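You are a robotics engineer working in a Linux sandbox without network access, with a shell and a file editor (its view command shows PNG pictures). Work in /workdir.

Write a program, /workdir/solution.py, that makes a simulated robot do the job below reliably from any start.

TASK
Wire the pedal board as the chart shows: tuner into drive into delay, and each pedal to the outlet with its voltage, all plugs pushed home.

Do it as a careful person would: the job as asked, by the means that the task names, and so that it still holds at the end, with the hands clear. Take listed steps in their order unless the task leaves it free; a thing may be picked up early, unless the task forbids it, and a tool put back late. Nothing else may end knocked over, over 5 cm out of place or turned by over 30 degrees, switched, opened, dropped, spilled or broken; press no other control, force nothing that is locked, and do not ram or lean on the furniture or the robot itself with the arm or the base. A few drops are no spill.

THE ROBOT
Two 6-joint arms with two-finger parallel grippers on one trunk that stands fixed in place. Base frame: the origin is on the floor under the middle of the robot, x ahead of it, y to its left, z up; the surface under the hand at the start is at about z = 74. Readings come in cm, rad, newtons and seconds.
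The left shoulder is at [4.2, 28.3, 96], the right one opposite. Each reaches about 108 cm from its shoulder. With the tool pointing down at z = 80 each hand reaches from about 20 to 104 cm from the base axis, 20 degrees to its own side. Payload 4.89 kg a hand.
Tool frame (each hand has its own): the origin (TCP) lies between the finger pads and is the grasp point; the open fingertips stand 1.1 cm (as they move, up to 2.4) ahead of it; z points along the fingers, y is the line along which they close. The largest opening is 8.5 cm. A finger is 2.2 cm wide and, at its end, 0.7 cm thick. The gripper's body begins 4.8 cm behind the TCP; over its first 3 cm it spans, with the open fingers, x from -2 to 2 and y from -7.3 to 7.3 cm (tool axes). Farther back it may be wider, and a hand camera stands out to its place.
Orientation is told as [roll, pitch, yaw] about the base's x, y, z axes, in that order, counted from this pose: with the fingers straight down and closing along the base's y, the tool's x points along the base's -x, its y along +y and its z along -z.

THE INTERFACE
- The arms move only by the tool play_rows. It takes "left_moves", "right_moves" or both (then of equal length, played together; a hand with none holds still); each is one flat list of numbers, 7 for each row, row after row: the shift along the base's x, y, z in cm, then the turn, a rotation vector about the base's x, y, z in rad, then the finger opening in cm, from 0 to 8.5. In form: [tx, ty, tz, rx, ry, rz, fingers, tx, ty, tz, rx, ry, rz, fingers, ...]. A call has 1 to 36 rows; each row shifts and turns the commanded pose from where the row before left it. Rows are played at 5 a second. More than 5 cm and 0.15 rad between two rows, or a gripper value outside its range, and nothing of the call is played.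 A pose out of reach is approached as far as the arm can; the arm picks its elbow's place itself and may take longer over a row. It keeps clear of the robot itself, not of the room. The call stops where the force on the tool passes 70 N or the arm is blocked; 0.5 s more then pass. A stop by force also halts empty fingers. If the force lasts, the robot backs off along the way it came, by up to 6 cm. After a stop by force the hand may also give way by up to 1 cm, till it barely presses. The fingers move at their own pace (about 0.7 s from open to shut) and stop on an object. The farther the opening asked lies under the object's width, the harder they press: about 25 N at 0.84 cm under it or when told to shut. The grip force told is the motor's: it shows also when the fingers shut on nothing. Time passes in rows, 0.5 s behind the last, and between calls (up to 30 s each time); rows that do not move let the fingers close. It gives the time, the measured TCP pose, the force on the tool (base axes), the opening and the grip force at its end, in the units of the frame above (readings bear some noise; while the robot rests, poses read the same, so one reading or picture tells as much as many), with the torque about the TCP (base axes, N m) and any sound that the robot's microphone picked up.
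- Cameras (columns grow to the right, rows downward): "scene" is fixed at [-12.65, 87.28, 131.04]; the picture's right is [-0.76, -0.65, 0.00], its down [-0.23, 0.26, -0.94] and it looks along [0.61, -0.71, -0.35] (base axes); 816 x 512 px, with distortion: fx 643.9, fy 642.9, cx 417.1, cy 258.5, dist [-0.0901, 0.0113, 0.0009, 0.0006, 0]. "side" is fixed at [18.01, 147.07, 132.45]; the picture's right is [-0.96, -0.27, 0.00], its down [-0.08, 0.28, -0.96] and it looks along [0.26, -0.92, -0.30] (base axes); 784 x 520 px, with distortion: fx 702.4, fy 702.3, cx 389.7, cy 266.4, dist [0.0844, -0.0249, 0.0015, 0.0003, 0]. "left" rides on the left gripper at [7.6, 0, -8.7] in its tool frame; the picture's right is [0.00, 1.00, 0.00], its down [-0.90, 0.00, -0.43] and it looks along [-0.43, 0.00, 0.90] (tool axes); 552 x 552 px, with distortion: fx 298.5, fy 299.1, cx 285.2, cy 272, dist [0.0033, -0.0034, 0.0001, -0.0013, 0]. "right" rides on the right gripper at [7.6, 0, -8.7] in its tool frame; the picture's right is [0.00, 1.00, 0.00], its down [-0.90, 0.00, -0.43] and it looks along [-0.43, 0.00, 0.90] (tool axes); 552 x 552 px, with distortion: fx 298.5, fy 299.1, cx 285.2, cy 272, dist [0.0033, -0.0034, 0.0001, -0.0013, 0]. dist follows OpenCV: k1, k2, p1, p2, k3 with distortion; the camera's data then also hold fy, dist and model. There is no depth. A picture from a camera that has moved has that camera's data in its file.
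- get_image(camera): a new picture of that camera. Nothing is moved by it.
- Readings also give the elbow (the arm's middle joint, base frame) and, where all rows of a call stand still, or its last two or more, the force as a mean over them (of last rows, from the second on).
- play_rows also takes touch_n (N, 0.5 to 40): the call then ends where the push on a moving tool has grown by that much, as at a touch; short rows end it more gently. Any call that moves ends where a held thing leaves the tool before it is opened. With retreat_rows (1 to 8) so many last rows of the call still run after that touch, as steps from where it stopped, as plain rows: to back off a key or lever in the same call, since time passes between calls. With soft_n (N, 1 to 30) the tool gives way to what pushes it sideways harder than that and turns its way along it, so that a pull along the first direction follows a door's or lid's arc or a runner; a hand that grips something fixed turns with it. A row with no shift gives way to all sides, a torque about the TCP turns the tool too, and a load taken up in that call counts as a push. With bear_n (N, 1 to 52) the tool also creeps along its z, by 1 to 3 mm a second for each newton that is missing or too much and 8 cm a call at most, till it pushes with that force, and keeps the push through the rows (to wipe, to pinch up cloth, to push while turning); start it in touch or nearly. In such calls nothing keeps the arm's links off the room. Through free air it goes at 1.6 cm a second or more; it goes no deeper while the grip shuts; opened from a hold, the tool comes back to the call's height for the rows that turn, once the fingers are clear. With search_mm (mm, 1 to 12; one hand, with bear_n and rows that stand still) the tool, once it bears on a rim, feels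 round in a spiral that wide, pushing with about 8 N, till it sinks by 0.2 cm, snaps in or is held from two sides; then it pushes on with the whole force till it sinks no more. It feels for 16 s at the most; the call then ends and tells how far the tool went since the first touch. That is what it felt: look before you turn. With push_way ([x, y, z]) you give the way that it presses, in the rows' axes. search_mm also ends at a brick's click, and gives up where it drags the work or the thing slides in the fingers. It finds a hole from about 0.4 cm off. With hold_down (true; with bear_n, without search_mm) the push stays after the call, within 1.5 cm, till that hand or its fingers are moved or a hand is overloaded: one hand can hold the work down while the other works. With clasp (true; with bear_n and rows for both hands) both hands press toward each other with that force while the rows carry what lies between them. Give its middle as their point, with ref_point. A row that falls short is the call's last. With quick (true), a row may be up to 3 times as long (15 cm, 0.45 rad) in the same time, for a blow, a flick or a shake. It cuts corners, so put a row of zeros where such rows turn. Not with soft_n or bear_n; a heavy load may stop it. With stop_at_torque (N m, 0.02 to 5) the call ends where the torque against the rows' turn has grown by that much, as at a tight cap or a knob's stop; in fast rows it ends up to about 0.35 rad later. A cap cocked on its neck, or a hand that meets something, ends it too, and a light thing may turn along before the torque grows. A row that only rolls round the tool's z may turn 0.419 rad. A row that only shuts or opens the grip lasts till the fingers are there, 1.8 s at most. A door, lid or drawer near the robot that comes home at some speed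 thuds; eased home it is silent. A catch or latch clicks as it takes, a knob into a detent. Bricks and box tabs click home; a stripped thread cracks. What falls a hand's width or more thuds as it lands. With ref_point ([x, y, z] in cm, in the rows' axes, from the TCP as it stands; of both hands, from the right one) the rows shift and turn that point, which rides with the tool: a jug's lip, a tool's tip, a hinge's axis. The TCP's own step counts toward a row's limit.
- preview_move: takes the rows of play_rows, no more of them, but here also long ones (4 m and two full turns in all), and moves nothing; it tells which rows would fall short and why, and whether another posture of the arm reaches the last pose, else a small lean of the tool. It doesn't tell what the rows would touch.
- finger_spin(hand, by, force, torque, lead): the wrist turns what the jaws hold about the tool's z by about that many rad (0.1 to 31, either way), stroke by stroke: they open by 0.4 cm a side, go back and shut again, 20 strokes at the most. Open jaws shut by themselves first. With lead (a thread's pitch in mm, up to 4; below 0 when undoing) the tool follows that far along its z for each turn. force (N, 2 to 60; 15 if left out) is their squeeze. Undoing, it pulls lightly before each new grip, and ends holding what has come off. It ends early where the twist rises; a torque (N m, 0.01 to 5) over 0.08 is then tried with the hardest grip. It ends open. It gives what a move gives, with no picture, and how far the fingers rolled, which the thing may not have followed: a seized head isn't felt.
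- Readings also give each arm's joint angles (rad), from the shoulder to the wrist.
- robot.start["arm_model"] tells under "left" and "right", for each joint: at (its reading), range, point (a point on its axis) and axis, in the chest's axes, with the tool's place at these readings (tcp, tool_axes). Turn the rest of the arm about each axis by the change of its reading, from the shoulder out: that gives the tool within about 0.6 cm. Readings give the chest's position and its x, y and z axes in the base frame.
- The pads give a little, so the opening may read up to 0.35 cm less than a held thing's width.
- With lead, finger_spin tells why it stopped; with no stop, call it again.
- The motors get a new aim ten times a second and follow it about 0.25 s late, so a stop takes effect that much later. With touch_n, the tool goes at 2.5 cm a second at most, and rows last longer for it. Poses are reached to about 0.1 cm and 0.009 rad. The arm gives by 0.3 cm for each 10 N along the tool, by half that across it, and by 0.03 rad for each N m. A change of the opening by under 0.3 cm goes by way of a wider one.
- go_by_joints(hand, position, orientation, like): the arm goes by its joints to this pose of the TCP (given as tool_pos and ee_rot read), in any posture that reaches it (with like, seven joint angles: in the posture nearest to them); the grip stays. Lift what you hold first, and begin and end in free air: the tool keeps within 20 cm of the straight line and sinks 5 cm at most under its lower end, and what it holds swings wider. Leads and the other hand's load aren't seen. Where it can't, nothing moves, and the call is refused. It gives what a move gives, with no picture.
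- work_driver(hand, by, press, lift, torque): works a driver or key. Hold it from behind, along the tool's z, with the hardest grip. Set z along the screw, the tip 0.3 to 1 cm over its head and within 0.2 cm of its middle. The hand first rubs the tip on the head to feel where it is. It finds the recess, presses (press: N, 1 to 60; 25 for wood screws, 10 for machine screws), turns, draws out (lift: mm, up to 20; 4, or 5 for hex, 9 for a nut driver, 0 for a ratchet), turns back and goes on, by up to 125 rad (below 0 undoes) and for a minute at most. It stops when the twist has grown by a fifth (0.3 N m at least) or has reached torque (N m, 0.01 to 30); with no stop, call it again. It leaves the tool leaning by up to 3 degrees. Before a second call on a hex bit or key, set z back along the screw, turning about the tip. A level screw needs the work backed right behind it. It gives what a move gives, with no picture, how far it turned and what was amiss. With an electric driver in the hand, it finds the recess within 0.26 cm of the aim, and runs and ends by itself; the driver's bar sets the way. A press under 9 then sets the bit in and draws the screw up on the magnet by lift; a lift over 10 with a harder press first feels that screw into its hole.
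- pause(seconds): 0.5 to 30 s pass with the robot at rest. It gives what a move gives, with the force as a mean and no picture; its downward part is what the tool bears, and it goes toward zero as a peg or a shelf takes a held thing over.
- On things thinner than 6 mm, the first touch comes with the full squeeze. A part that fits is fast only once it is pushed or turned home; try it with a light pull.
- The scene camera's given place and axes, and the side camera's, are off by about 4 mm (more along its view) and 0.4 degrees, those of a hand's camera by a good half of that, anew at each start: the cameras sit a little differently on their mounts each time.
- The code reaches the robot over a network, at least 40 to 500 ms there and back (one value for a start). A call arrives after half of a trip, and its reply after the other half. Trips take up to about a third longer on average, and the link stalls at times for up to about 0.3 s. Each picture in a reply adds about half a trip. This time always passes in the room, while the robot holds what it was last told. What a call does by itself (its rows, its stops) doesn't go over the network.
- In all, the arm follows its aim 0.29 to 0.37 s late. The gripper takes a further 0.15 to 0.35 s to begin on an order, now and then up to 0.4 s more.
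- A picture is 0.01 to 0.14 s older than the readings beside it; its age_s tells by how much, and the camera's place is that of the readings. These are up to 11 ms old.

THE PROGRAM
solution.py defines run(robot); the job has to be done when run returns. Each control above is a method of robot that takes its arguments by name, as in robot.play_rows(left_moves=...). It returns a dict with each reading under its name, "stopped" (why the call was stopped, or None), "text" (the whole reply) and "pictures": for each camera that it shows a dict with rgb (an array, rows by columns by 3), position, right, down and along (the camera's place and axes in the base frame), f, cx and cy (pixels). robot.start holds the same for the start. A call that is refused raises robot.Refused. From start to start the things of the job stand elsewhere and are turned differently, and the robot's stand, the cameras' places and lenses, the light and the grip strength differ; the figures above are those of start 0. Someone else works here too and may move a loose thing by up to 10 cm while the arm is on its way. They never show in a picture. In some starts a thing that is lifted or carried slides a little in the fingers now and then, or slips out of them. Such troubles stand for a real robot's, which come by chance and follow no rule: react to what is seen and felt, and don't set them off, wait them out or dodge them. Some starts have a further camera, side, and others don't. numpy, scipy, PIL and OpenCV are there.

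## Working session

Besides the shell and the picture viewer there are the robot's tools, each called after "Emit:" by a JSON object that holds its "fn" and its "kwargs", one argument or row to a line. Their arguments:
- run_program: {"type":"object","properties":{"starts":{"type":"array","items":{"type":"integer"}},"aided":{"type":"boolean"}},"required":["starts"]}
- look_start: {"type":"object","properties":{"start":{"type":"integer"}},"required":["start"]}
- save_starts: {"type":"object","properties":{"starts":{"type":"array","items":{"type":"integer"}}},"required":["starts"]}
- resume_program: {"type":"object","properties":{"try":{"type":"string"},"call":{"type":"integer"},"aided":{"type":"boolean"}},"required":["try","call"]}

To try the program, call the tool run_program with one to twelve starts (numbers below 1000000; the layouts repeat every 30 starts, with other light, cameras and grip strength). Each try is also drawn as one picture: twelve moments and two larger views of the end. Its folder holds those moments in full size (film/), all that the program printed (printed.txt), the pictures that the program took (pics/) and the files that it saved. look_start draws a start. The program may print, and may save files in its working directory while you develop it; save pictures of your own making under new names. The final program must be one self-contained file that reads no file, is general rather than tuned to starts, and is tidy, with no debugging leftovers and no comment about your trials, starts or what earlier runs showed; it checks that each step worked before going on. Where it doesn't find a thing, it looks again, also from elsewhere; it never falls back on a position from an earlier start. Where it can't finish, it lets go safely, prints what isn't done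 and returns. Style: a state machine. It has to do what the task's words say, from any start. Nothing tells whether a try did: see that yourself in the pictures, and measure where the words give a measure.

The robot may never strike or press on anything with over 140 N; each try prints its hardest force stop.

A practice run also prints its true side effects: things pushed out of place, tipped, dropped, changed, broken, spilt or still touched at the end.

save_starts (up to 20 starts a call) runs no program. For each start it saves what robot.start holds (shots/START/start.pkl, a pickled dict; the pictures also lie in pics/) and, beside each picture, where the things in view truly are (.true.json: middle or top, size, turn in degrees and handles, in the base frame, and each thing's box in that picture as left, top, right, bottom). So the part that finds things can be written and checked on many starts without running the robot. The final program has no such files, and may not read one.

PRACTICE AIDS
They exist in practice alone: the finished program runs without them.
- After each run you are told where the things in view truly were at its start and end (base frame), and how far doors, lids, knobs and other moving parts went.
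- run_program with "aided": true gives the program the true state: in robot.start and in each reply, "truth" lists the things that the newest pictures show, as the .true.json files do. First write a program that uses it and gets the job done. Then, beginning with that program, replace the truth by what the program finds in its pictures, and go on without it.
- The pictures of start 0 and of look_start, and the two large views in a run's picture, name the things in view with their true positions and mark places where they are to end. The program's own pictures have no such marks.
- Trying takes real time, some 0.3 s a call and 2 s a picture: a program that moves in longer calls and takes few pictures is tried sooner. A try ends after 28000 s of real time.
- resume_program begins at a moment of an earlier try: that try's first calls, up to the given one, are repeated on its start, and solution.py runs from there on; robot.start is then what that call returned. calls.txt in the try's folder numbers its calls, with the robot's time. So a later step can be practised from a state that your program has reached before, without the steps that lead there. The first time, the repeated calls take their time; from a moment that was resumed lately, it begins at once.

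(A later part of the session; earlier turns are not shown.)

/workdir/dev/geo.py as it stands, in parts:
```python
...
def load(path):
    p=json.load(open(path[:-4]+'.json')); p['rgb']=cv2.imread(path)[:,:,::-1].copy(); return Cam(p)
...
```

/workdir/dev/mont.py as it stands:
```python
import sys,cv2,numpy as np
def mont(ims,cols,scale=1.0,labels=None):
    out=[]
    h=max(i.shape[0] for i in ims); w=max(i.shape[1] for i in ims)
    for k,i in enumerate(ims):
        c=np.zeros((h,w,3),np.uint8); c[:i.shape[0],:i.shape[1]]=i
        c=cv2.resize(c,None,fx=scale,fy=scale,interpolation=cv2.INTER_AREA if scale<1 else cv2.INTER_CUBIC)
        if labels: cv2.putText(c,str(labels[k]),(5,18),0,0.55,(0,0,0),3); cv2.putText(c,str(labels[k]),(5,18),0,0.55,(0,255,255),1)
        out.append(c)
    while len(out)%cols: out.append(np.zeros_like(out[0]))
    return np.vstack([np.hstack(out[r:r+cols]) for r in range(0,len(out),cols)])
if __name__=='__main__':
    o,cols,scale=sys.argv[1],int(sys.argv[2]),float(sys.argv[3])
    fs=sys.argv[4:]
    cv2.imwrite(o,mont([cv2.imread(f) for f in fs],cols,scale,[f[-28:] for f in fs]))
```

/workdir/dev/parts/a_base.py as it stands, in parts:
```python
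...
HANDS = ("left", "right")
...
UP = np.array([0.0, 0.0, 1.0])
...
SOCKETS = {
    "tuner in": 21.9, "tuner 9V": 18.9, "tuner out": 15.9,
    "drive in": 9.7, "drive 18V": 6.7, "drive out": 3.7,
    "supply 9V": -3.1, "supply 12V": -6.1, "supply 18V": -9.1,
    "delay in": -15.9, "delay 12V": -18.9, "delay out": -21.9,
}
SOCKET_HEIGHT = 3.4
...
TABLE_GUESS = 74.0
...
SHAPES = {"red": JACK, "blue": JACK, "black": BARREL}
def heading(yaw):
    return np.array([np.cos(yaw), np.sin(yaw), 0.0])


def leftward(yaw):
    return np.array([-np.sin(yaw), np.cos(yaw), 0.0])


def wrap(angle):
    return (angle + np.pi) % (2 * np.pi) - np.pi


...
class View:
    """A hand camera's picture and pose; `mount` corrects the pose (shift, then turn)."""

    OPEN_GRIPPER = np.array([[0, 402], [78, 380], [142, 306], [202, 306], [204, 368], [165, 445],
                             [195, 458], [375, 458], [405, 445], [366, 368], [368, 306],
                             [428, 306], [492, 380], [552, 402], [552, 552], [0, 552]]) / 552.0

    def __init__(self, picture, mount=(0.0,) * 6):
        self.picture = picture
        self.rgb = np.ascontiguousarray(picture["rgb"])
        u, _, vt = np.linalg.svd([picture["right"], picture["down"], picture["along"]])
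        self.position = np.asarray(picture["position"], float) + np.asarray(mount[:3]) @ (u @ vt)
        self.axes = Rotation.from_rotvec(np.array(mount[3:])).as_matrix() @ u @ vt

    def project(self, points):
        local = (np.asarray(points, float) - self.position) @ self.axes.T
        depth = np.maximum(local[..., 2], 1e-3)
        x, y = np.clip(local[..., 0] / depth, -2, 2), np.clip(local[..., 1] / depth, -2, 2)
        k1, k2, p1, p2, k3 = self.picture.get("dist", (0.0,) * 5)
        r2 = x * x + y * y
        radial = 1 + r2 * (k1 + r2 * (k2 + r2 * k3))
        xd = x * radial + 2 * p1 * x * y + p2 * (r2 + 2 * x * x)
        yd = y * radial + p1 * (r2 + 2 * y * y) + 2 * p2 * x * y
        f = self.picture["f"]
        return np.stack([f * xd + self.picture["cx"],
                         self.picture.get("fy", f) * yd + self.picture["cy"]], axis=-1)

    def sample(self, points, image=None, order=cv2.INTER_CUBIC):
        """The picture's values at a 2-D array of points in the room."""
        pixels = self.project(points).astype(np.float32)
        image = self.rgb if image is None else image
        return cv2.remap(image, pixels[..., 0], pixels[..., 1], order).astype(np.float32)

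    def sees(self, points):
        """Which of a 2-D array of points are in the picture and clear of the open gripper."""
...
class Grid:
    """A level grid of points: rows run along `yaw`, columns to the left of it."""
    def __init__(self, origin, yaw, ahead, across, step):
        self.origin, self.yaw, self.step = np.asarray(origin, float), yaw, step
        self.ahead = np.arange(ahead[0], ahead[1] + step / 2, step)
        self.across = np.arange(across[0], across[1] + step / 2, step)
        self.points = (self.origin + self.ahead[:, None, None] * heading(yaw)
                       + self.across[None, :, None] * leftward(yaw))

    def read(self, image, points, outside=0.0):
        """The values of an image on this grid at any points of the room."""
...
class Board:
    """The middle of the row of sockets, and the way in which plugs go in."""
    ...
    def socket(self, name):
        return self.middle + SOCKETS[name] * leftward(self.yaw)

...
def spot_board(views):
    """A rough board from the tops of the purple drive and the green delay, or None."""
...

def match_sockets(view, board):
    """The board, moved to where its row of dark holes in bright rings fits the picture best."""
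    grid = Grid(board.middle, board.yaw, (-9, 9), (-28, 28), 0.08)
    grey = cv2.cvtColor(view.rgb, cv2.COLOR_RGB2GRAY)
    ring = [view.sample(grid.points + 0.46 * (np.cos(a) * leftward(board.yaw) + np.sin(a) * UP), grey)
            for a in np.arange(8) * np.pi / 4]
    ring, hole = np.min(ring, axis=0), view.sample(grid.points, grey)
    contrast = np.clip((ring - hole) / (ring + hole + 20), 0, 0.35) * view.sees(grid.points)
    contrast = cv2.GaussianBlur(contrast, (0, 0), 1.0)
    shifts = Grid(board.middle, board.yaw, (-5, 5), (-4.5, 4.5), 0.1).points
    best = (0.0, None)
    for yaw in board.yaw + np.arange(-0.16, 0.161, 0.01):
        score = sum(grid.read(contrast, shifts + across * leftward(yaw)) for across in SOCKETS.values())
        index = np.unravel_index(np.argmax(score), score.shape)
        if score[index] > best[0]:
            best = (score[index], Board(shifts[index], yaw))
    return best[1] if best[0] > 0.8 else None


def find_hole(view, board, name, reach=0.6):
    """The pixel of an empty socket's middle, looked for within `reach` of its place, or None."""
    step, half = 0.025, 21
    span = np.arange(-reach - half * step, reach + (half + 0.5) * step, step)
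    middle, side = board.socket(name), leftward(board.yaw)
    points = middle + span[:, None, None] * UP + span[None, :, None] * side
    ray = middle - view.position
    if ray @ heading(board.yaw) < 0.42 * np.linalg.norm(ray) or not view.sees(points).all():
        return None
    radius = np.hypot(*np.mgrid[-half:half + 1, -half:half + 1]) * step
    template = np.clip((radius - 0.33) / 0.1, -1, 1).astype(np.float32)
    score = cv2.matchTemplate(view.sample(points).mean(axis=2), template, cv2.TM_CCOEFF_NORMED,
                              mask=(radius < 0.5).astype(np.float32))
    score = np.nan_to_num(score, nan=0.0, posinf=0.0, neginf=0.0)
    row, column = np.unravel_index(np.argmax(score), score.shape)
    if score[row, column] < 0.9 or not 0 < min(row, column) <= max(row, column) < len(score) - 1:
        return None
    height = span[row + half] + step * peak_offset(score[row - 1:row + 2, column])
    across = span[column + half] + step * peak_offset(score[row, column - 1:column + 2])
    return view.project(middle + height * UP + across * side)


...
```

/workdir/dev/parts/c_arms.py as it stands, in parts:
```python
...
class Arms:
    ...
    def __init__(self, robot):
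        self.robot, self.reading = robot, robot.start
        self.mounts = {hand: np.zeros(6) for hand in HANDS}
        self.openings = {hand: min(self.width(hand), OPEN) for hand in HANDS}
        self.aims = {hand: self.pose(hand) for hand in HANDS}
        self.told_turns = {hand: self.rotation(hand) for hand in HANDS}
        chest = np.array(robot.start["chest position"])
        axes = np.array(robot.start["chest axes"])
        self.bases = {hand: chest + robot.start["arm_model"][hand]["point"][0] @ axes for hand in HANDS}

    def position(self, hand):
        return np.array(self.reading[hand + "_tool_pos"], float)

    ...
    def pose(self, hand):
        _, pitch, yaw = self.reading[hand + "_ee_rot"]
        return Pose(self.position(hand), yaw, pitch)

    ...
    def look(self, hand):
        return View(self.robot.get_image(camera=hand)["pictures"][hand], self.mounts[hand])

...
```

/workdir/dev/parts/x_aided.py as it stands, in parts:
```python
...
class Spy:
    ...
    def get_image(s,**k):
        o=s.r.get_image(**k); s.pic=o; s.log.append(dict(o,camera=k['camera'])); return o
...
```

View /workdir/dev/m1.png

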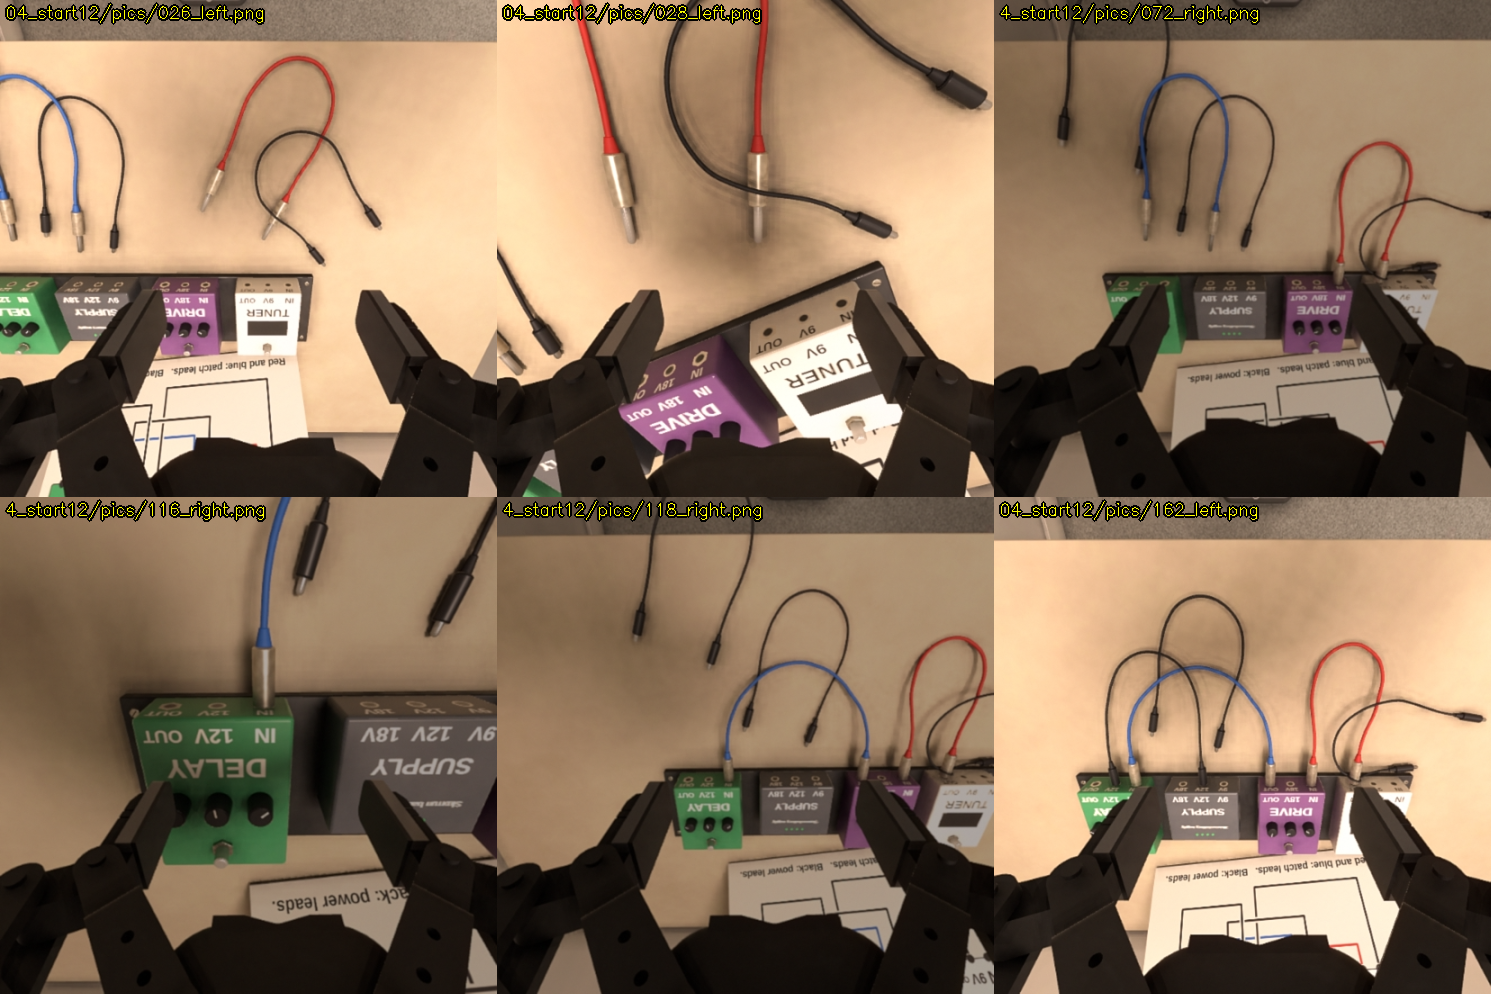

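```bash
cd /workdir; python3 - <<'E'
import pickle,numpy as np
for r in ('004_start1','004_start4','004_start12'):
    L=pickle.load(open(f'runs/{r}/log.pkl','rb'))
    keys=set()
    for e in L: keys|=set(e)
    if r=='004_start1': print(keys)
    for h in('left','right'):
        A=[];b=[]
        last=None
        for e in L:
            if 'camera' not in e: last=e
            elif e['camera']==h:
                p=e['pictures'][h]; R=np.array([p['right'],p['down'],p['along']])
                A.append(np.c_[R.T,np.eye(3)]); b.append(p['position']-np.array(last[h+'_tool_pos']))
        A=np.vstack(A);b=np.concatenate(b); x=np.linalg.lstsq(A,b,rcond=None)[0]; res=(A@x-b).reshape(-1,3)
        print(r,h,np.round(x,2),np.round(res.std(0),3),np.round(abs(res).max(0),2))
    import collections
    print(collections.Counter(str(e.get('sound',e.get('sounds'))) for e in L))
    print([l for e in L for l in e['text'].split('\n') if 'click' in l or 'sound' in l or 'hear' in l][:10])
E
```

```text
{'taken', 'right_ee_rot', 'right_torque', 'text', 'left_tool_pos', 'left_gripper_width', "left joints allow a turn about the tool's z of", 'stopped', 'left_ee_rot', 'chest position', 'left_joint angles', 'camera', 'left_grip_force', 'right_elbow', 'left_torque', 'time_s', 'left_force', 'right_gripper_width', 'right_grip_force', 'right_tool_pos', 'chest axes', 'right_joint angles', 'heard', 'left_elbow', "right joints allow a turn about the tool's z of", 'left_mean force', 'right_force', 'right_mean force', 'pictures', 'truth'}
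004_start1 left [ 1.000e-02 -3.070e+00 -1.114e+01  7.000e-02  3.000e-02 -4.000e-02] [0.015 0.017 0.022] [0.04 0.04 0.05]
004_start1 right [  0.    -3.08 -11.1   -0.2    0.07   0.06] [0.022 0.02  0.024] [0.05 0.07 0.07]
Counter({'None': 211})
['heard: snap', 'heard: snap', 'heard: snap', 'heard: snap', 'heard: snap', 'heard: snap', 'heard: snap', 'heard: snap', 'heard: snap', 'heard: snap']
004_start4 left [ -0.    -3.09 -11.11   0.06   0.03   0.  ] [0.019 0.015 0.029] [0.04 0.04 0.09]
004_start4 right [  0.    -3.09 -11.11  -0.15   0.07   0.06] [0.02  0.018 0.023] [0.05 0.05 0.06]
Counter({'None': 211})
['heard: snap', 'heard: snap', 'heard: snap', 'heard: snap', 'heard: snap', 'heard: snap', 'heard: snap', 'heard: snap']
004_start12 left [ 1.000e-02 -3.080e+00 -1.114e+01 -1.000e-02 -9.000e-02 -5.000e-02] [0.016 0.02  0.026] [0.03 0.05 0.07]
004_start12 right [-1.000e-02 -3.080e+00 -1.113e+01  1.400e-01  1.500e-01  4.000e-02] [0.013 0.017 0.018] [0.03 0.04 0.05]
Counter({'None': 208})
['heard: snap', 'heard: snap', 'heard: snap', 'heard: snap', 'heard: snap', 'heard: snap', 'heard: snap', 'heard: snap']
```

```bash
cd /workdir; python3 - <<'E'
import pickle,numpy as np
for r in ('004_start4','004_start12'):
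    L=pickle.load(open(f'runs/{r}/log.pkl','rb'))
    print(r)
    for i,e in enumerate(L):
        if 'heard' in e: print(i+1,repr(e['heard']),e.get('left_mean force'),e.get('right_mean force'),e['left_tool_pos'],e['right_tool_pos'])
print([e for e in L if 'heard' in e][0]['text'][:900])
E
grep -E "==|push|end|probe" runs/004_start4/printed.txt | cut -c1-120;  grep -E "==|push|end|probe" runs/004_start12/printed.txt | cut -c1-120
```

```text
004_start4
33 'snap' [-17.53, 0.02, 1.41] [-0.11, 0.04, 0.29] [84.88, 11.79, 79.23] [66.08, -41.69, 102.16]
71 'snap' [-15.8, 0.9, 1.67] [-0.01, 0.25, 0.15] [84.77, 5.79, 79.22] [66.05, -41.71, 102.07]
90 'snap' [0.24, 0.41, 0.17] [-18.09, -5.39, 3.5] [66.7, 46.3, 102.14] [84.7, -13.78, 79.26]
109 'snap' [0.08, 0.06, -0.05] [-17.78, -3.68, 3.79] [66.74, 46.29, 102.11] [84.94, -4.01, 79.38]
128 'snap' [0.09, 0.23, 0.03] [-15.74, -3.8, 3.45] [66.74, 46.33, 102.1] [84.95, -16.78, 79.36]
166 'snap' [-17.08, 0.69, 2.83] [-0.34, 0.12, 0.26] [85.15, 8.8, 79.84] [65.99, -41.86, 101.86]
185 'snap' [-0.02, -0.13, -0.22] [-17.97, -4.93, 2.97] [66.84, 46.22, 102.22] [85.0, -0.97, 79.34]
204 'snap' [-21.31, -0.96, 2.14] [0.25, 0.24, 0.05] [84.98, 21.01, 79.31] [65.8, -41.78, 102.02]
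004_start12
52 'snap' [-22.85, 7.58, -2.08] [0.37, 0.08, -0.04] [74.6, 6.71, 79.21] [56.65, -46.94, 102.11]
71 'snap' [-0.07, -0.21, -0.08] [-17.57, 0.19, 2.73] [56.37, 41.13, 102.3] [74.67, 0.8, 79.16]
90 'snap' [0.25, -0.2, -0.17] [-23.83, -2.7, -1.44] [56.27, 41.13, 102.25] [74.67, -18.82, 79.28]
109 'snap' [0.1, -0.28, 0.11] [-20.53, -2.54, 2.19] [56.29, 40.79, 102.05] [74.95, -9.01, 79.46]
128 'snap' [-0.05, 0.06, -0.15] [-21.4, -0.7, 3.18] [56.28, 40.88, 102.08] [75.05, -21.81, 79.26]
147 'snap' [-19.4, 2.05, 4.57] [-0.08, 0.09, 0.16] [74.95, 3.78, 79.28] [56.79, -47.19, 101.91]
166 'snap' [-0.03, -0.19, 0.02] [-25.31, -1.9, -0.22] [56.33, 40.76, 101.93] [75.0, -12.01, 79.37]
201 'snap' [-15.24, 1.4, -0.51] [-0.23, -0.08, -0.07] [75.15, 15.95, 79.3] [56.8, -47.09, 102.24]
time_s: 74.3
left_tool_pos: [74.6, 6.71, 79.21]
left_ee_rot: [0.012, 0.023, 0.007]
left_force: [-23.5, 7.7, -2.8]
left_mean force: [-22.85, 7.58, -2.08]
left_torque: [0.13, 0.35, 0.13]
left_gripper_width: 1.34
left_grip_force: 26.6
left_joint angles: [0.302, 0.876, 0.0, 1.216, 2.068, 1.576, 0.309]
left_elbow: [36.83, 31.56, 123.36]
right_tool_pos: [56.65, -46.94, 102.11]
right_ee_rot: [0.0, -0.002, 0.002]
right_force: [1.0, 0.0, 1.0]
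right_mean force: [0.37, 0.08, -0.04]
right_torque: [0.02, 0.01, 0.0]
right_gripper_width: 8.52
right_grip_force: 0.0
right_joint angles: [-0.365, 0.044, 0.0, 1.845, 1.888, 1.571, -0.365]
right_elbow: [7.76, -42.07, 138.55]
left joints allow a turn about the tool's z of: [3.316, -2.618]
chest position: [-0.04, 0.01, 96.01]
chest axes: [[1.0, 0.0, 0.0005], [0.0, 1.0, -0.0002], [-0.0005, 0.0002, 1.0]]
heard: snap
== red drive in left [80.   2.8 74.7] 0.23 90 [np.float64(8.2), np.float64(7.1)]
   probe [ 0.41 -0.01 -0.03] [-0.92 -1.69 -0.13]
   push [ 0.28 -0.1  -0.02] [-17.53   0.02   1.41]
   end [-0.   -0.04 -0.03] 90 0.0
== red tuner out left [76.8 13.1 74.7] 2.64 90 [np.float64(15.5), np.float64(9.1)]
   probe [ 0.37 -0.07  0.05] [-1.19 -0.13  0.38]
   push [ 0.42 -0.12  0.17] [-13.75  -0.68   4.54]
   end [-2.33 -2.61 -2.73] 90 -1.29
== blue drive out left [79.3 -8.6 74.7] 0.03 90 [np.float64(2.8), np.float64(4.8)]
   probe [ 0.43 -0.02 -0.01] [-0.27 -0.23 -0.21]
   push [ 0.22 -0.1  -0.02] [-15.8    0.9    1.67]
   end [ 0.05 -0.04 -0.03] 90 0.0
== blue delay in right [ 79.4 -18.6  74.7] -0.8 90 [np.float64(15.0), np.float64(8.0)]
   probe [0.42 0.01 0.  ] [-1.09 -1.43 -0.01]
   push [ 0.3  -0.07 -0.03] [-18.09  -5.39   3.5 ]
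   end [ 0.2  -0.05 -0.03] 91 0.0
== black supply 12V right [ 71.9 -22.9  74.6] 0.42 90 [np.float64(23.5), np.float64(4.1)]
   probe [ 0.36 -0.07 -0.01] [-2.86 -0.29  0.29]
   push [ 0.16 -0.08 -0.01] [-17.78  -3.68   3.79]
   end [ 0.17 -0.05 -0.03] 90 0.0
== black delay 12V right [ 75.9 -32.8  74.6] -1.1 90 [np.float64(21.6), np.float64(9.0)]
   probe [ 0.44 -0.04 -0.04] [-2.19 -1.44 -1.26]
   push [ 0.27 -0.05 -0.03] [-15.74  -3.8    3.45]
   end [ 0.27 -0.05 -0.03] 90 0.0
== black supply 18V right [78.6 -2.9 74.6] -0.03 90 [np.float64(9.4), np.float64(5.4)]
   probe [ 0.36 -0.05 -0.04] [-3.1  -1.74  0.32]
   push [ 0.1  -0.05 -0.09] [-20.18  -3.4    3.3 ]
   end [-0.11 -0.02  0.07] 88 -0.05
== black drive 18V left [79.2  7.1 74.6] 0.1 90 [np.float64(10.8), np.float64(6.0)]
   probe [ 0.39 -0.05  0.  ] [-1.04 -1.02  0.23]
   push [ 0.27 -0.07  0.03] [-17.08   0.69   2.83]
   end [ 0.07 -0.04 -0.03] 89 0.0
== black supply 9V right [68.9 20.1 74.6] 0.65 90 [np.float64(3.5), np.float64(2.7)]
   probe [ 0.41 -0.03 -0.07] [-2.45 -2.08 -0.34]
   push [ 0.2  -0.04 -0.03] [-17.97  -4.93   2.97]
   end [ 0.15 -0.07 -0.03] 90 -0.02
== black tuner 9V left [62.1 27.  74.6] 1.78 90 [np.float64(34.3), np.float64(9.9)]
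   probe [ 0.26 -0.07 -0.01] [-5.4  -1.89  1.05]
   push [ 0.01 -0.06 -0.09] [-21.31  -0.96   2.14]
   end [-0.02 -0.04 -0.03] 90 0.0
== red tuner out left [67.7 16.5 74.7] -0.47 90 [np.float64(25.4), np.float64(17.0)]
   probe [ 0.44 -0.02  0.01] [-0.24  0.05 -0.65]
   push [ 0.69 -0.   -0.19] [-6.18  3.5   0.04]
   end [-0.24 -0.   -0.03] 91 0.0
== red drive in left [63.6  7.6 74.7] -0.35 90 [np.float64(25.1), np.float64(14.3)]
   probe [ 0.48 -0.05 -0.13] [-1.11  2.4  -3.05]
   push [ 0.02 -0.06 -0.16] [-22.85   7.58  -2.08]
   end [ 0.02 -0.   -0.03] 90 0.0
== blue drive out right [ 69.6 -11.7  74.7] -0.19 90 [np.float64(21.6), np.float64(10.5)]
   probe [ 0.47 -0.01 -0.01] [-0.48  0.81  0.25]
   push [0.06 0.03 0.02] [-17.57   0.19   2.73]
   end [-0.01 -0.   -0.03] 90 0.0
== blue delay in right [ 67.2 -22.2  74.7] -0.89 90 [np.float64(27.9), np.float64(18.8)]
   probe [ 0.49 -0.   -0.17] [-0.33  0.59 -4.53]
   push [-0.05  0.01 -0.16] [-23.83  -2.7   -1.44]
   end [-0.12 -0.   -0.03] 90 0.0
== black supply 12V right [ 60.3 -20.7  74.6] -0.38 90 [np.float64(33.9), np.float64(15.2)]
   probe [ 0.21 -0.03 -0.12] [-2.55  1.11 -2.58]
   push [-0.02  0.01 -0.08] [-20.53  -2.54   2.19]
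   end [-0.02 -0.   -0.03] 90 0.0
== black delay 12V right [ 56.4 -30.5  74.6] -1.24 90 [np.float64(40.8), np.float64(19.7)]
   probe [ 0.33 -0.   -0.24] [-4.6  -0.01  0.11]
   push [ 0.01  0.01 -0.25] [-21.4   -0.7    3.18]
   end [-0.09 -0.   -0.03] 90 0.0
== black drive 18V left [71.8 -7.1 74.6] -0.26 90 [np.float64(9.9), np.float64(12.9)]
   probe [ 0.29 -0.   -0.02] [-4.02 -0.3   0.06]
   push [ 0.06 -0.   -0.  ] [-19.4    2.05   4.57]
   end [ 0.06 -0.   -0.03] 90 0.0
== black supply 18V right [ 69.3 -16.3  74.6] -0.23 90 [np.float64(23.8), np.float64(16.4)]
   probe [ 0.3   0.01 -0.26] [-5.18  0.54 -2.35]
   push [ 0.01  0.01 -0.17] [-25.31  -1.9   -0.22]
   end [-0.04  0.02 -0.13] 93 0.02
== black supply 9V left [75.4 22.9 74.7] 1.62 83 [np.float64(20.1), np.float64(7.6)]
   end [-1.13 28.94 -2.73] 83 1.62
== black tuner 9V left [67.4 30.5 74.6] 1.41 90 [np.float64(29.8), np.float64(18.1)]
   probe [ 0.4  -0.02 -0.11] [-1.36 -0.91 -1.79]
   push [ 0.33 -0.03 -0.1 ] [-15.24   1.4   -0.51]
   end [ 0.13 -0.   -0.03] 89 0.0
```

```bash
cd /workdir; python3 - <<'E'
s=open('dev/parts/a_base.py').read()
old=s[s.index('    def __init__(self, picture, mount=(0.0,) * 6):'):s.index('    def project(self, points):')]
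new='''    def __init__(self, picture, tool, mount):
        self.picture, self.tool = picture, tool
        self.rgb = np.ascontiguousarray(picture["rgb"])
        u, _, vt = np.linalg.svd([picture["right"], picture["down"], picture["along"]])
        self.position = tool + mount[:3] @ (u @ vt)
        self.axes = Rotation.from_rotvec(np.array(mount[3:])).as_matrix() @ u @ vt

    @staticmethod
    def given_mount(picture, tool):
        axes = np.array([picture["right"], picture["down"], picture["along"]])
        return np.concatenate([axes @ (picture["position"] - tool), np.zeros(3)])

    def remounted(self, mount):
        return View(self.picture, self.tool, mount)

'''
s=s.replace(old,new)
s=s.replace('''"""A hand camera's picture and pose; `mount` corrects the pose (shift, then turn)."""''','''"""A hand camera's picture and pose. Its `mount` is the camera's offset from the TCP and a
    small turn of its axes, both in the camera's own frame."""''')
old=s[s.index('def match_sockets'):]
new='''def match_sockets(view, board):
    """The board, moved to where its row of dark holes in bright rings fits the picture, or None."""
    grid = Grid(board.middle, board.yaw, (-9, 9), (-28, 28), 0.08)
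    grey = cv2.cvtColor(view.rgb, cv2.COLOR_RGB2GRAY)
    ring = [view.sample(grid.points + 0.46 * (np.cos(a) * leftward(board.yaw) + np.sin(a) * UP), grey)
            for a in np.arange(8) * np.pi / 4]
    ring, hole = np.min(ring, axis=0), view.sample(grid.points, grey)
    contrast = np.clip((ring - hole) / (ring + hole + 20), 0, 0.2) * view.sees(grid.points)
    contrast = cv2.GaussianBlur(cv2.dilate(contrast, np.ones((5, 5))), (0, 0), 1.0)
    shifts = Grid(board.middle, board.yaw, (-5, 5), (-4.5, 4.5), 0.1).points
    best = (0.0, None)
    for yaw in board.yaw + np.arange(-0.16, 0.161, 0.01):
        score = sum(grid.read(contrast, shifts + across * leftward(yaw)) for across in SOCKETS.values())
        index = np.unravel_index(np.argmax(score), score.shape)
        if score[index] > best[0]:
            best = (score[index], Board(shifts[index], yaw))
    return best[1] if best[0] > 0.6 else None


def find_hole(view, board, name, reach):
    """The pixel of an empty socket's middle, looked for within `reach` of its place, or None."""
    step, half = 0.025, 21
    span = np.arange(-reach - half * step, reach + (half + 0.5) * step, step)
    middle, side = board.socket(name), leftward(board.yaw)
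    points = middle + span[:, None, None] * UP + span[None, :, None] * side
    ray = middle - view.position
    if ray @ heading(board.yaw) < 0.42 * np.linalg.norm(ray):
        return None
    radius = np.hypot(*np.mgrid[-half:half + 1, -half:half + 1]) * step
    template = np.clip((radius - 0.33) / 0.1, -1, 1).astype(np.float32)
    score = cv2.matchTemplate(view.sample(points).mean(axis=2), template, cv2.TM_CCOEFF_NORMED,
                              mask=(radius < 0.5).astype(np.float32))
    score = np.nan_to_num(score, nan=0.0, posinf=0.0, neginf=0.0)
    row, column = np.unravel_index(np.argmax(score), score.shape)
    if (score[row, column] < 0.9 or not 0 < min(row, column) <= max(row, column) < len(score) - 1
            or not view.sees(points[row:row + 2 * half, column:column + 2 * half]).all()):
        return None
    height = span[row + half] + step * peak_offset(score[row - 1:row + 2, column])
    across = span[column + half] + step * peak_offset(score[row, column - 1:column + 2])
    return view.project(middle + height * UP + across * side)


def peak_offset(three):
    return 0.5 * (three[0] - three[2]) / min(three[0] - 2 * three[1] + three[2], -1e-9)


def calibrate(shots, board, mounts):
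    """Fit the board and both cameras' mounts to the holes in `shots`, pairs of hand and view.

    Returns the board, the mounts and, for each hand, in how many of its views the fit holds.
    """
    def unpack(values):
        return Board(values[:3], values[3]), {"left": values[4:10], "right": values[10:16]}

    def misses(values):
        trial, trial_mounts = unpack(values)
        return [view.remounted(trial_mounts[hand]).project([trial.socket(name) for name in holes])
                - np.array(list(holes.values())) for hand, view, holes in sightings]

    def residuals(values):
        return np.concatenate([miss.ravel() / 0.3 for miss in misses(values)] + [(values - guess) / spread])

    guess = np.concatenate([board.middle[:2], [TABLE_GUESS + SOCKET_HEIGHT, board.yaw],
                            mounts["left"], mounts["right"]])
    spread = np.concatenate([[2.0, 2.0, 0.5, 0.1], np.tile([0.3] * 3 + [0.004] * 3, 2)])
    values = guess
    for reach in (1.0, 0.6, 0.35):
        board, mounts = unpack(values)
        sightings = []
        for hand, view in shots:
            holes = {name: find_hole(view.remounted(mounts[hand]), board, name, reach) for name in SOCKETS}
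            holes = {name: pixel for name, pixel in holes.items() if pixel is not None}
            if holes:
                sightings.append((hand, view, holes))
        values = optimize.least_squares(residuals, values, loss="soft_l1", x_scale=spread).x
    good = dict.fromkeys(HANDS, 0)
    for (hand, _, _), miss in zip(sightings, misses(values)):
        good[hand] += int(np.sum(np.linalg.norm(miss, axis=1) < 0.8) >= 2)
    return *unpack(values), good
'''
s=s.replace(old,new)
open('dev/parts/a_base.py','w').write(s)
s=open('dev/parts/c_arms.py').read()
s=s.replace('''        self.mounts = {hand: np.zeros(6) for hand in HANDS}
''','''        self.mounts = {hand: View.given_mount(robot.start["pictures"][hand], self.position(hand))
                       for hand in HANDS}
''')
s=s.replace('''        return View(self.robot.get_image(camera=hand)["pictures"][hand], self.mounts[hand])''','''        picture = self.robot.get_image(camera=hand)["pictures"][hand]
        return View(picture, self.position(hand), self.mounts[hand])''')
open('dev/parts/c_arms.py','w').write(s)
E
cat > dev/lib.py <<'E'
import sys,glob,os,pickle,numpy as np,cv2
sys.path.insert(0,'/workdir/dev')
from mont import mont
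src=''.join(open(f).read() for f in sorted(glob.glob('/workdir/dev/parts/[a-w]_*.py')))
open('/tmp/S.py','w').write(src); sys.path.insert(0,'/tmp')
from S import *
def tplugs(truth):
    out=[];lead=None;k=-1
    for t in truth:
        if 'lead' in t['name']: lead=t;k+=1
        elif 'plug' in t['name']:
            col='black' if 'power' in t['name'] else (lead['name'].split()[0] if lead else '?')
            if col not in SHAPES or (col=='black')!=('power' in t['name']): col='red' if 'jack' in t['name'] else 'black'
            c=np.array(t['centre']); yaw=np.radians(t['yaw']+90); sh=SHAPES[col]; half=(sh.pin-sh.tail)/2
            if lead and 'corners' in lead:
                ends=np.array(lead['corners'])[[0,-1]]
                d=lambda y: np.min(np.linalg.norm(ends[:,:2]-(c-half*heading(y))[:2],axis=1))
                if d(yaw+np.pi)<d(yaw): yaw=wrap(yaw+np.pi)
            out.append(dict(lead=k,col=col,c=c,front=c+(half-sh.pin)*heading(yaw),yaw=wrap(yaw),tilt=t['tilt']))
    return out
def logviews(run):
    """list of dict(n,hand,view,reading,truth)"""
    L=pickle.load(open(f'/workdir/runs/{run}/log.pkl','rb')); out=[];last=None;m={}
    for i,e in enumerate(L):
        if 'camera' not in e: last=e; continue
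        h=e['camera']; p=e['pictures'][h]; tool=np.array(last[h+'_tool_pos'])
        m.setdefault(h,View.given_mount(p,tool))
        out.append(dict(n=i+1,hand=h,view=View(p,tool,m[h]),reading=last,truth=e.get('truth')))
    return out,m
def calibrated(run):
    f=f'/tmp/cal_{run}.pkl'
    V,m=logviews(run)
    if os.path.exists(f): mid,yaw,m2=pickle.load(open(f,'rb')); b=Board(mid,yaw)
    else:
        b=spot_board([v['view'] for v in V[:2]]); b=match_sockets(V[2]['view'],b)
        b,m2,good=calibrate([(v['hand'],v['view']) for v in V[2:10]],b,m)
        pickle.dump((b.middle,b.yaw,m2),open(f,'wb'))
    for v in V: v['view']=v['view'].remounted(m2[v['hand']])
    return V,b
E
python3 - <<'E'
import sys; sys.path.insert(0,'/workdir/dev')
from lib import *
import time
np.set_printoptions(precision=3,suppress=True,linewidth=150)
for r in ('004_start1','004_start4','004_start12','004_start19'):
    V,m=logviews(r); t=time.time()
    b=spot_board([v['view'] for v in V[:2]]); b1=match_sockets(V[2]['view'],b); print(r,b,b1,time.time()-t)
    if len(V)<10: continue
    b2,m2,good=calibrate([(v['hand'],v['view']) for v in V[2:10]],b1,m); print('  ',b2,good,time.time()-t)
    for h in m: print('   ',m2[h]-m[h])
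    print('   ',[(p['front'][:3].round(2).tolist()) for p in tplugs(V[-1]['truth']) if p['front'][2]>77][:5])
E
```

```text
004_start1 Board(middle=array([72.75,  2.75, 77.4 ]), yaw=0.0) Board(middle=array([71.75,  1.95, 77.4 ]), yaw=np.float64(1.3877787807814457e-16)) 2.6677868366241455
   Board(middle=array([71.461,  2.076, 77.45 ]), yaw=np.float64(-0.0002482974937936998)) {'left': 4, 'right': 4} 5.921094179153442
    [ 0.114 -0.    -0.101 -0.006  0.002 -0.   ]
    [0.043 0.219 0.647 0.007 0.002 0.001]
    [[71.5, 18.0, 77.4], [71.5, 11.8, 77.4], [71.5, 5.8, 77.4], [71.5, -13.8, 77.4], [71.55, 21.0, 77.4]]
004_start4 Board(middle=array([87.25,  2.5 , 77.4 ]), yaw=0.0) Board(middle=array([86.65,  1.9 , 77.4 ]), yaw=np.float64(0.010000000000000148)) 0.8254575729370117
   Board(middle=array([86.463,  2.092, 77.386]), yaw=np.float64(-2.213321462078191e-05)) {'left': 4, 'right': 4} 4.152698516845703
    [ 0.082 -0.001 -0.259  0.001 -0.004 -0.002]
    [ 0.058  0.274  0.109 -0.006  0.001  0.001]
    [[86.5, 11.8, 77.4], [86.5, 5.8, 77.4], [86.5, -13.8, 77.4], [86.55, 21.0, 77.4], [86.55, -1.0, 77.4]]
004_start12 Board(middle=array([77.5,  0. , 77.4]), yaw=0.0) Board(middle=array([76.5, -2.8, 77.4]), yaw=np.float64(1.3877787807814457e-16)) 0.745915412902832
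   Board(middle=array([76.454, -2.927, 77.406]), yaw=np.float64(-0.00027492174832408154)) {'left': 4, 'right': 4} 4.0775861740112305
    [-0.029 -0.027  0.218 -0.002  0.004 -0.001]
    [-0.626 -0.059 -0.183  0.005 -0.001 -0.007]
    [[76.2, 13.01, 77.4], [76.5, 6.8, 77.4], [76.5, 0.8, 77.4], [76.5, -18.8, 77.4], [76.55, 16.0, 77.4]]
004_start19 Board(middle=array([83.25, -1.5 , 77.4 ]), yaw=0.0) Board(middle=array([81.85, -3.  , 77.4 ]), yaw=np.float64(1.3877787807814457e-16)) 0.5944375991821289
```

```bash
cd /workdir; cat > dev/t6.py <<'E'
import sys; sys.path.insert(0,'/workdir/dev')
from lib import *
import json
ims=[];lab=[]
for s in range(20):
    st=pickle.load(open(f'shots/{s}/start.pkl','rb'))
    for h in HANDS:
        p=st['pictures'][h]; tool=np.array(st[h+'_tool_pos']); v=View(p,tool,View.given_mount(p,tool))
        ims.append(v.rgb[:,:,::-1]); lab.append(f'{s}{h[0]}')
cv2.imwrite('dev/m1.png',mont(ims,8,0.4,lab))
E
python3 dev/t6.py
```

```text
(no output)
```

View /workdir/dev/m1.png

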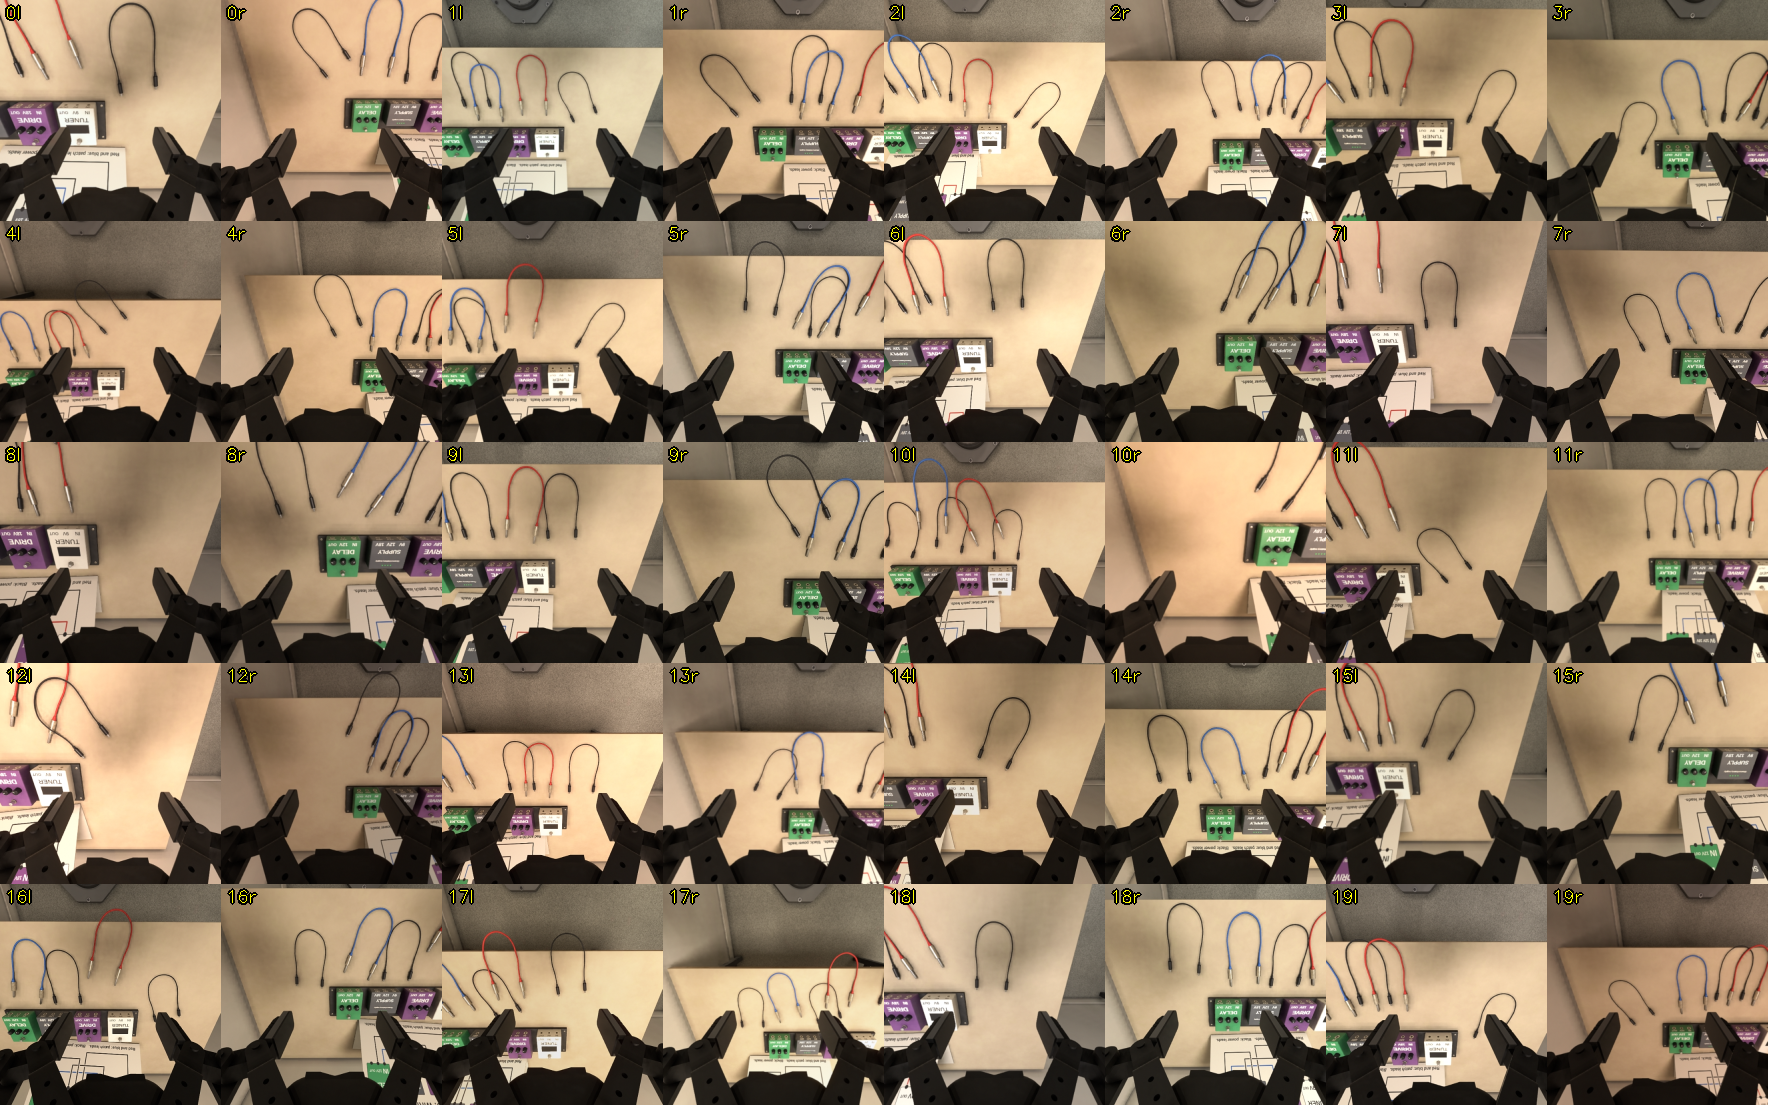

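```bash
cd /workdir; cat > dev/t6.py <<'E'
import sys; sys.path.insert(0,'/workdir/dev')
from lib import *
import json,random
random.seed(1)
out={'j':[], 'b':[]}
def add(v,truth,tag):
    for p in tplugs(truth):
        if p['c'][2]>75.3: continue
        g=Grid(p['front'],p['yaw'],(-6.5,4),(-1.8,1.8),0.04)
        if not v.sees(g.points).all(): continue
        im=np.uint8(np.clip(v.sample(g.points),0,255))[::-1,::-1,::-1]
        out['b' if p['col']=='black' else 'j'].append((v.position[2]-74,im,tag))
for r in ('004_start1','004_start4','004_start12'):
    V,b=calibrated(r)
    for v in V:
        if v['reading'][v['hand']+'_gripper_width']>8 and abs(v['reading'][v['hand']+'_ee_rot'][1])<0.1: add(v['view'],v['truth'],r[9:]+':'+str(v['n']))
rows=[]
for k in 'jb':
    for lo,hi in((15,24),(30,45)):
        c=[x for x in out[k] if lo<x[0]<hi]; random.shuffle(c); c=c[:20]
        rows.append(mont([x[1] for x in c],20,1,[x[2] for x in c]))
cv2.imwrite('dev/m1.png',np.vstack(rows))
E
python3 dev/t6.py
```

```text
(no output)
```

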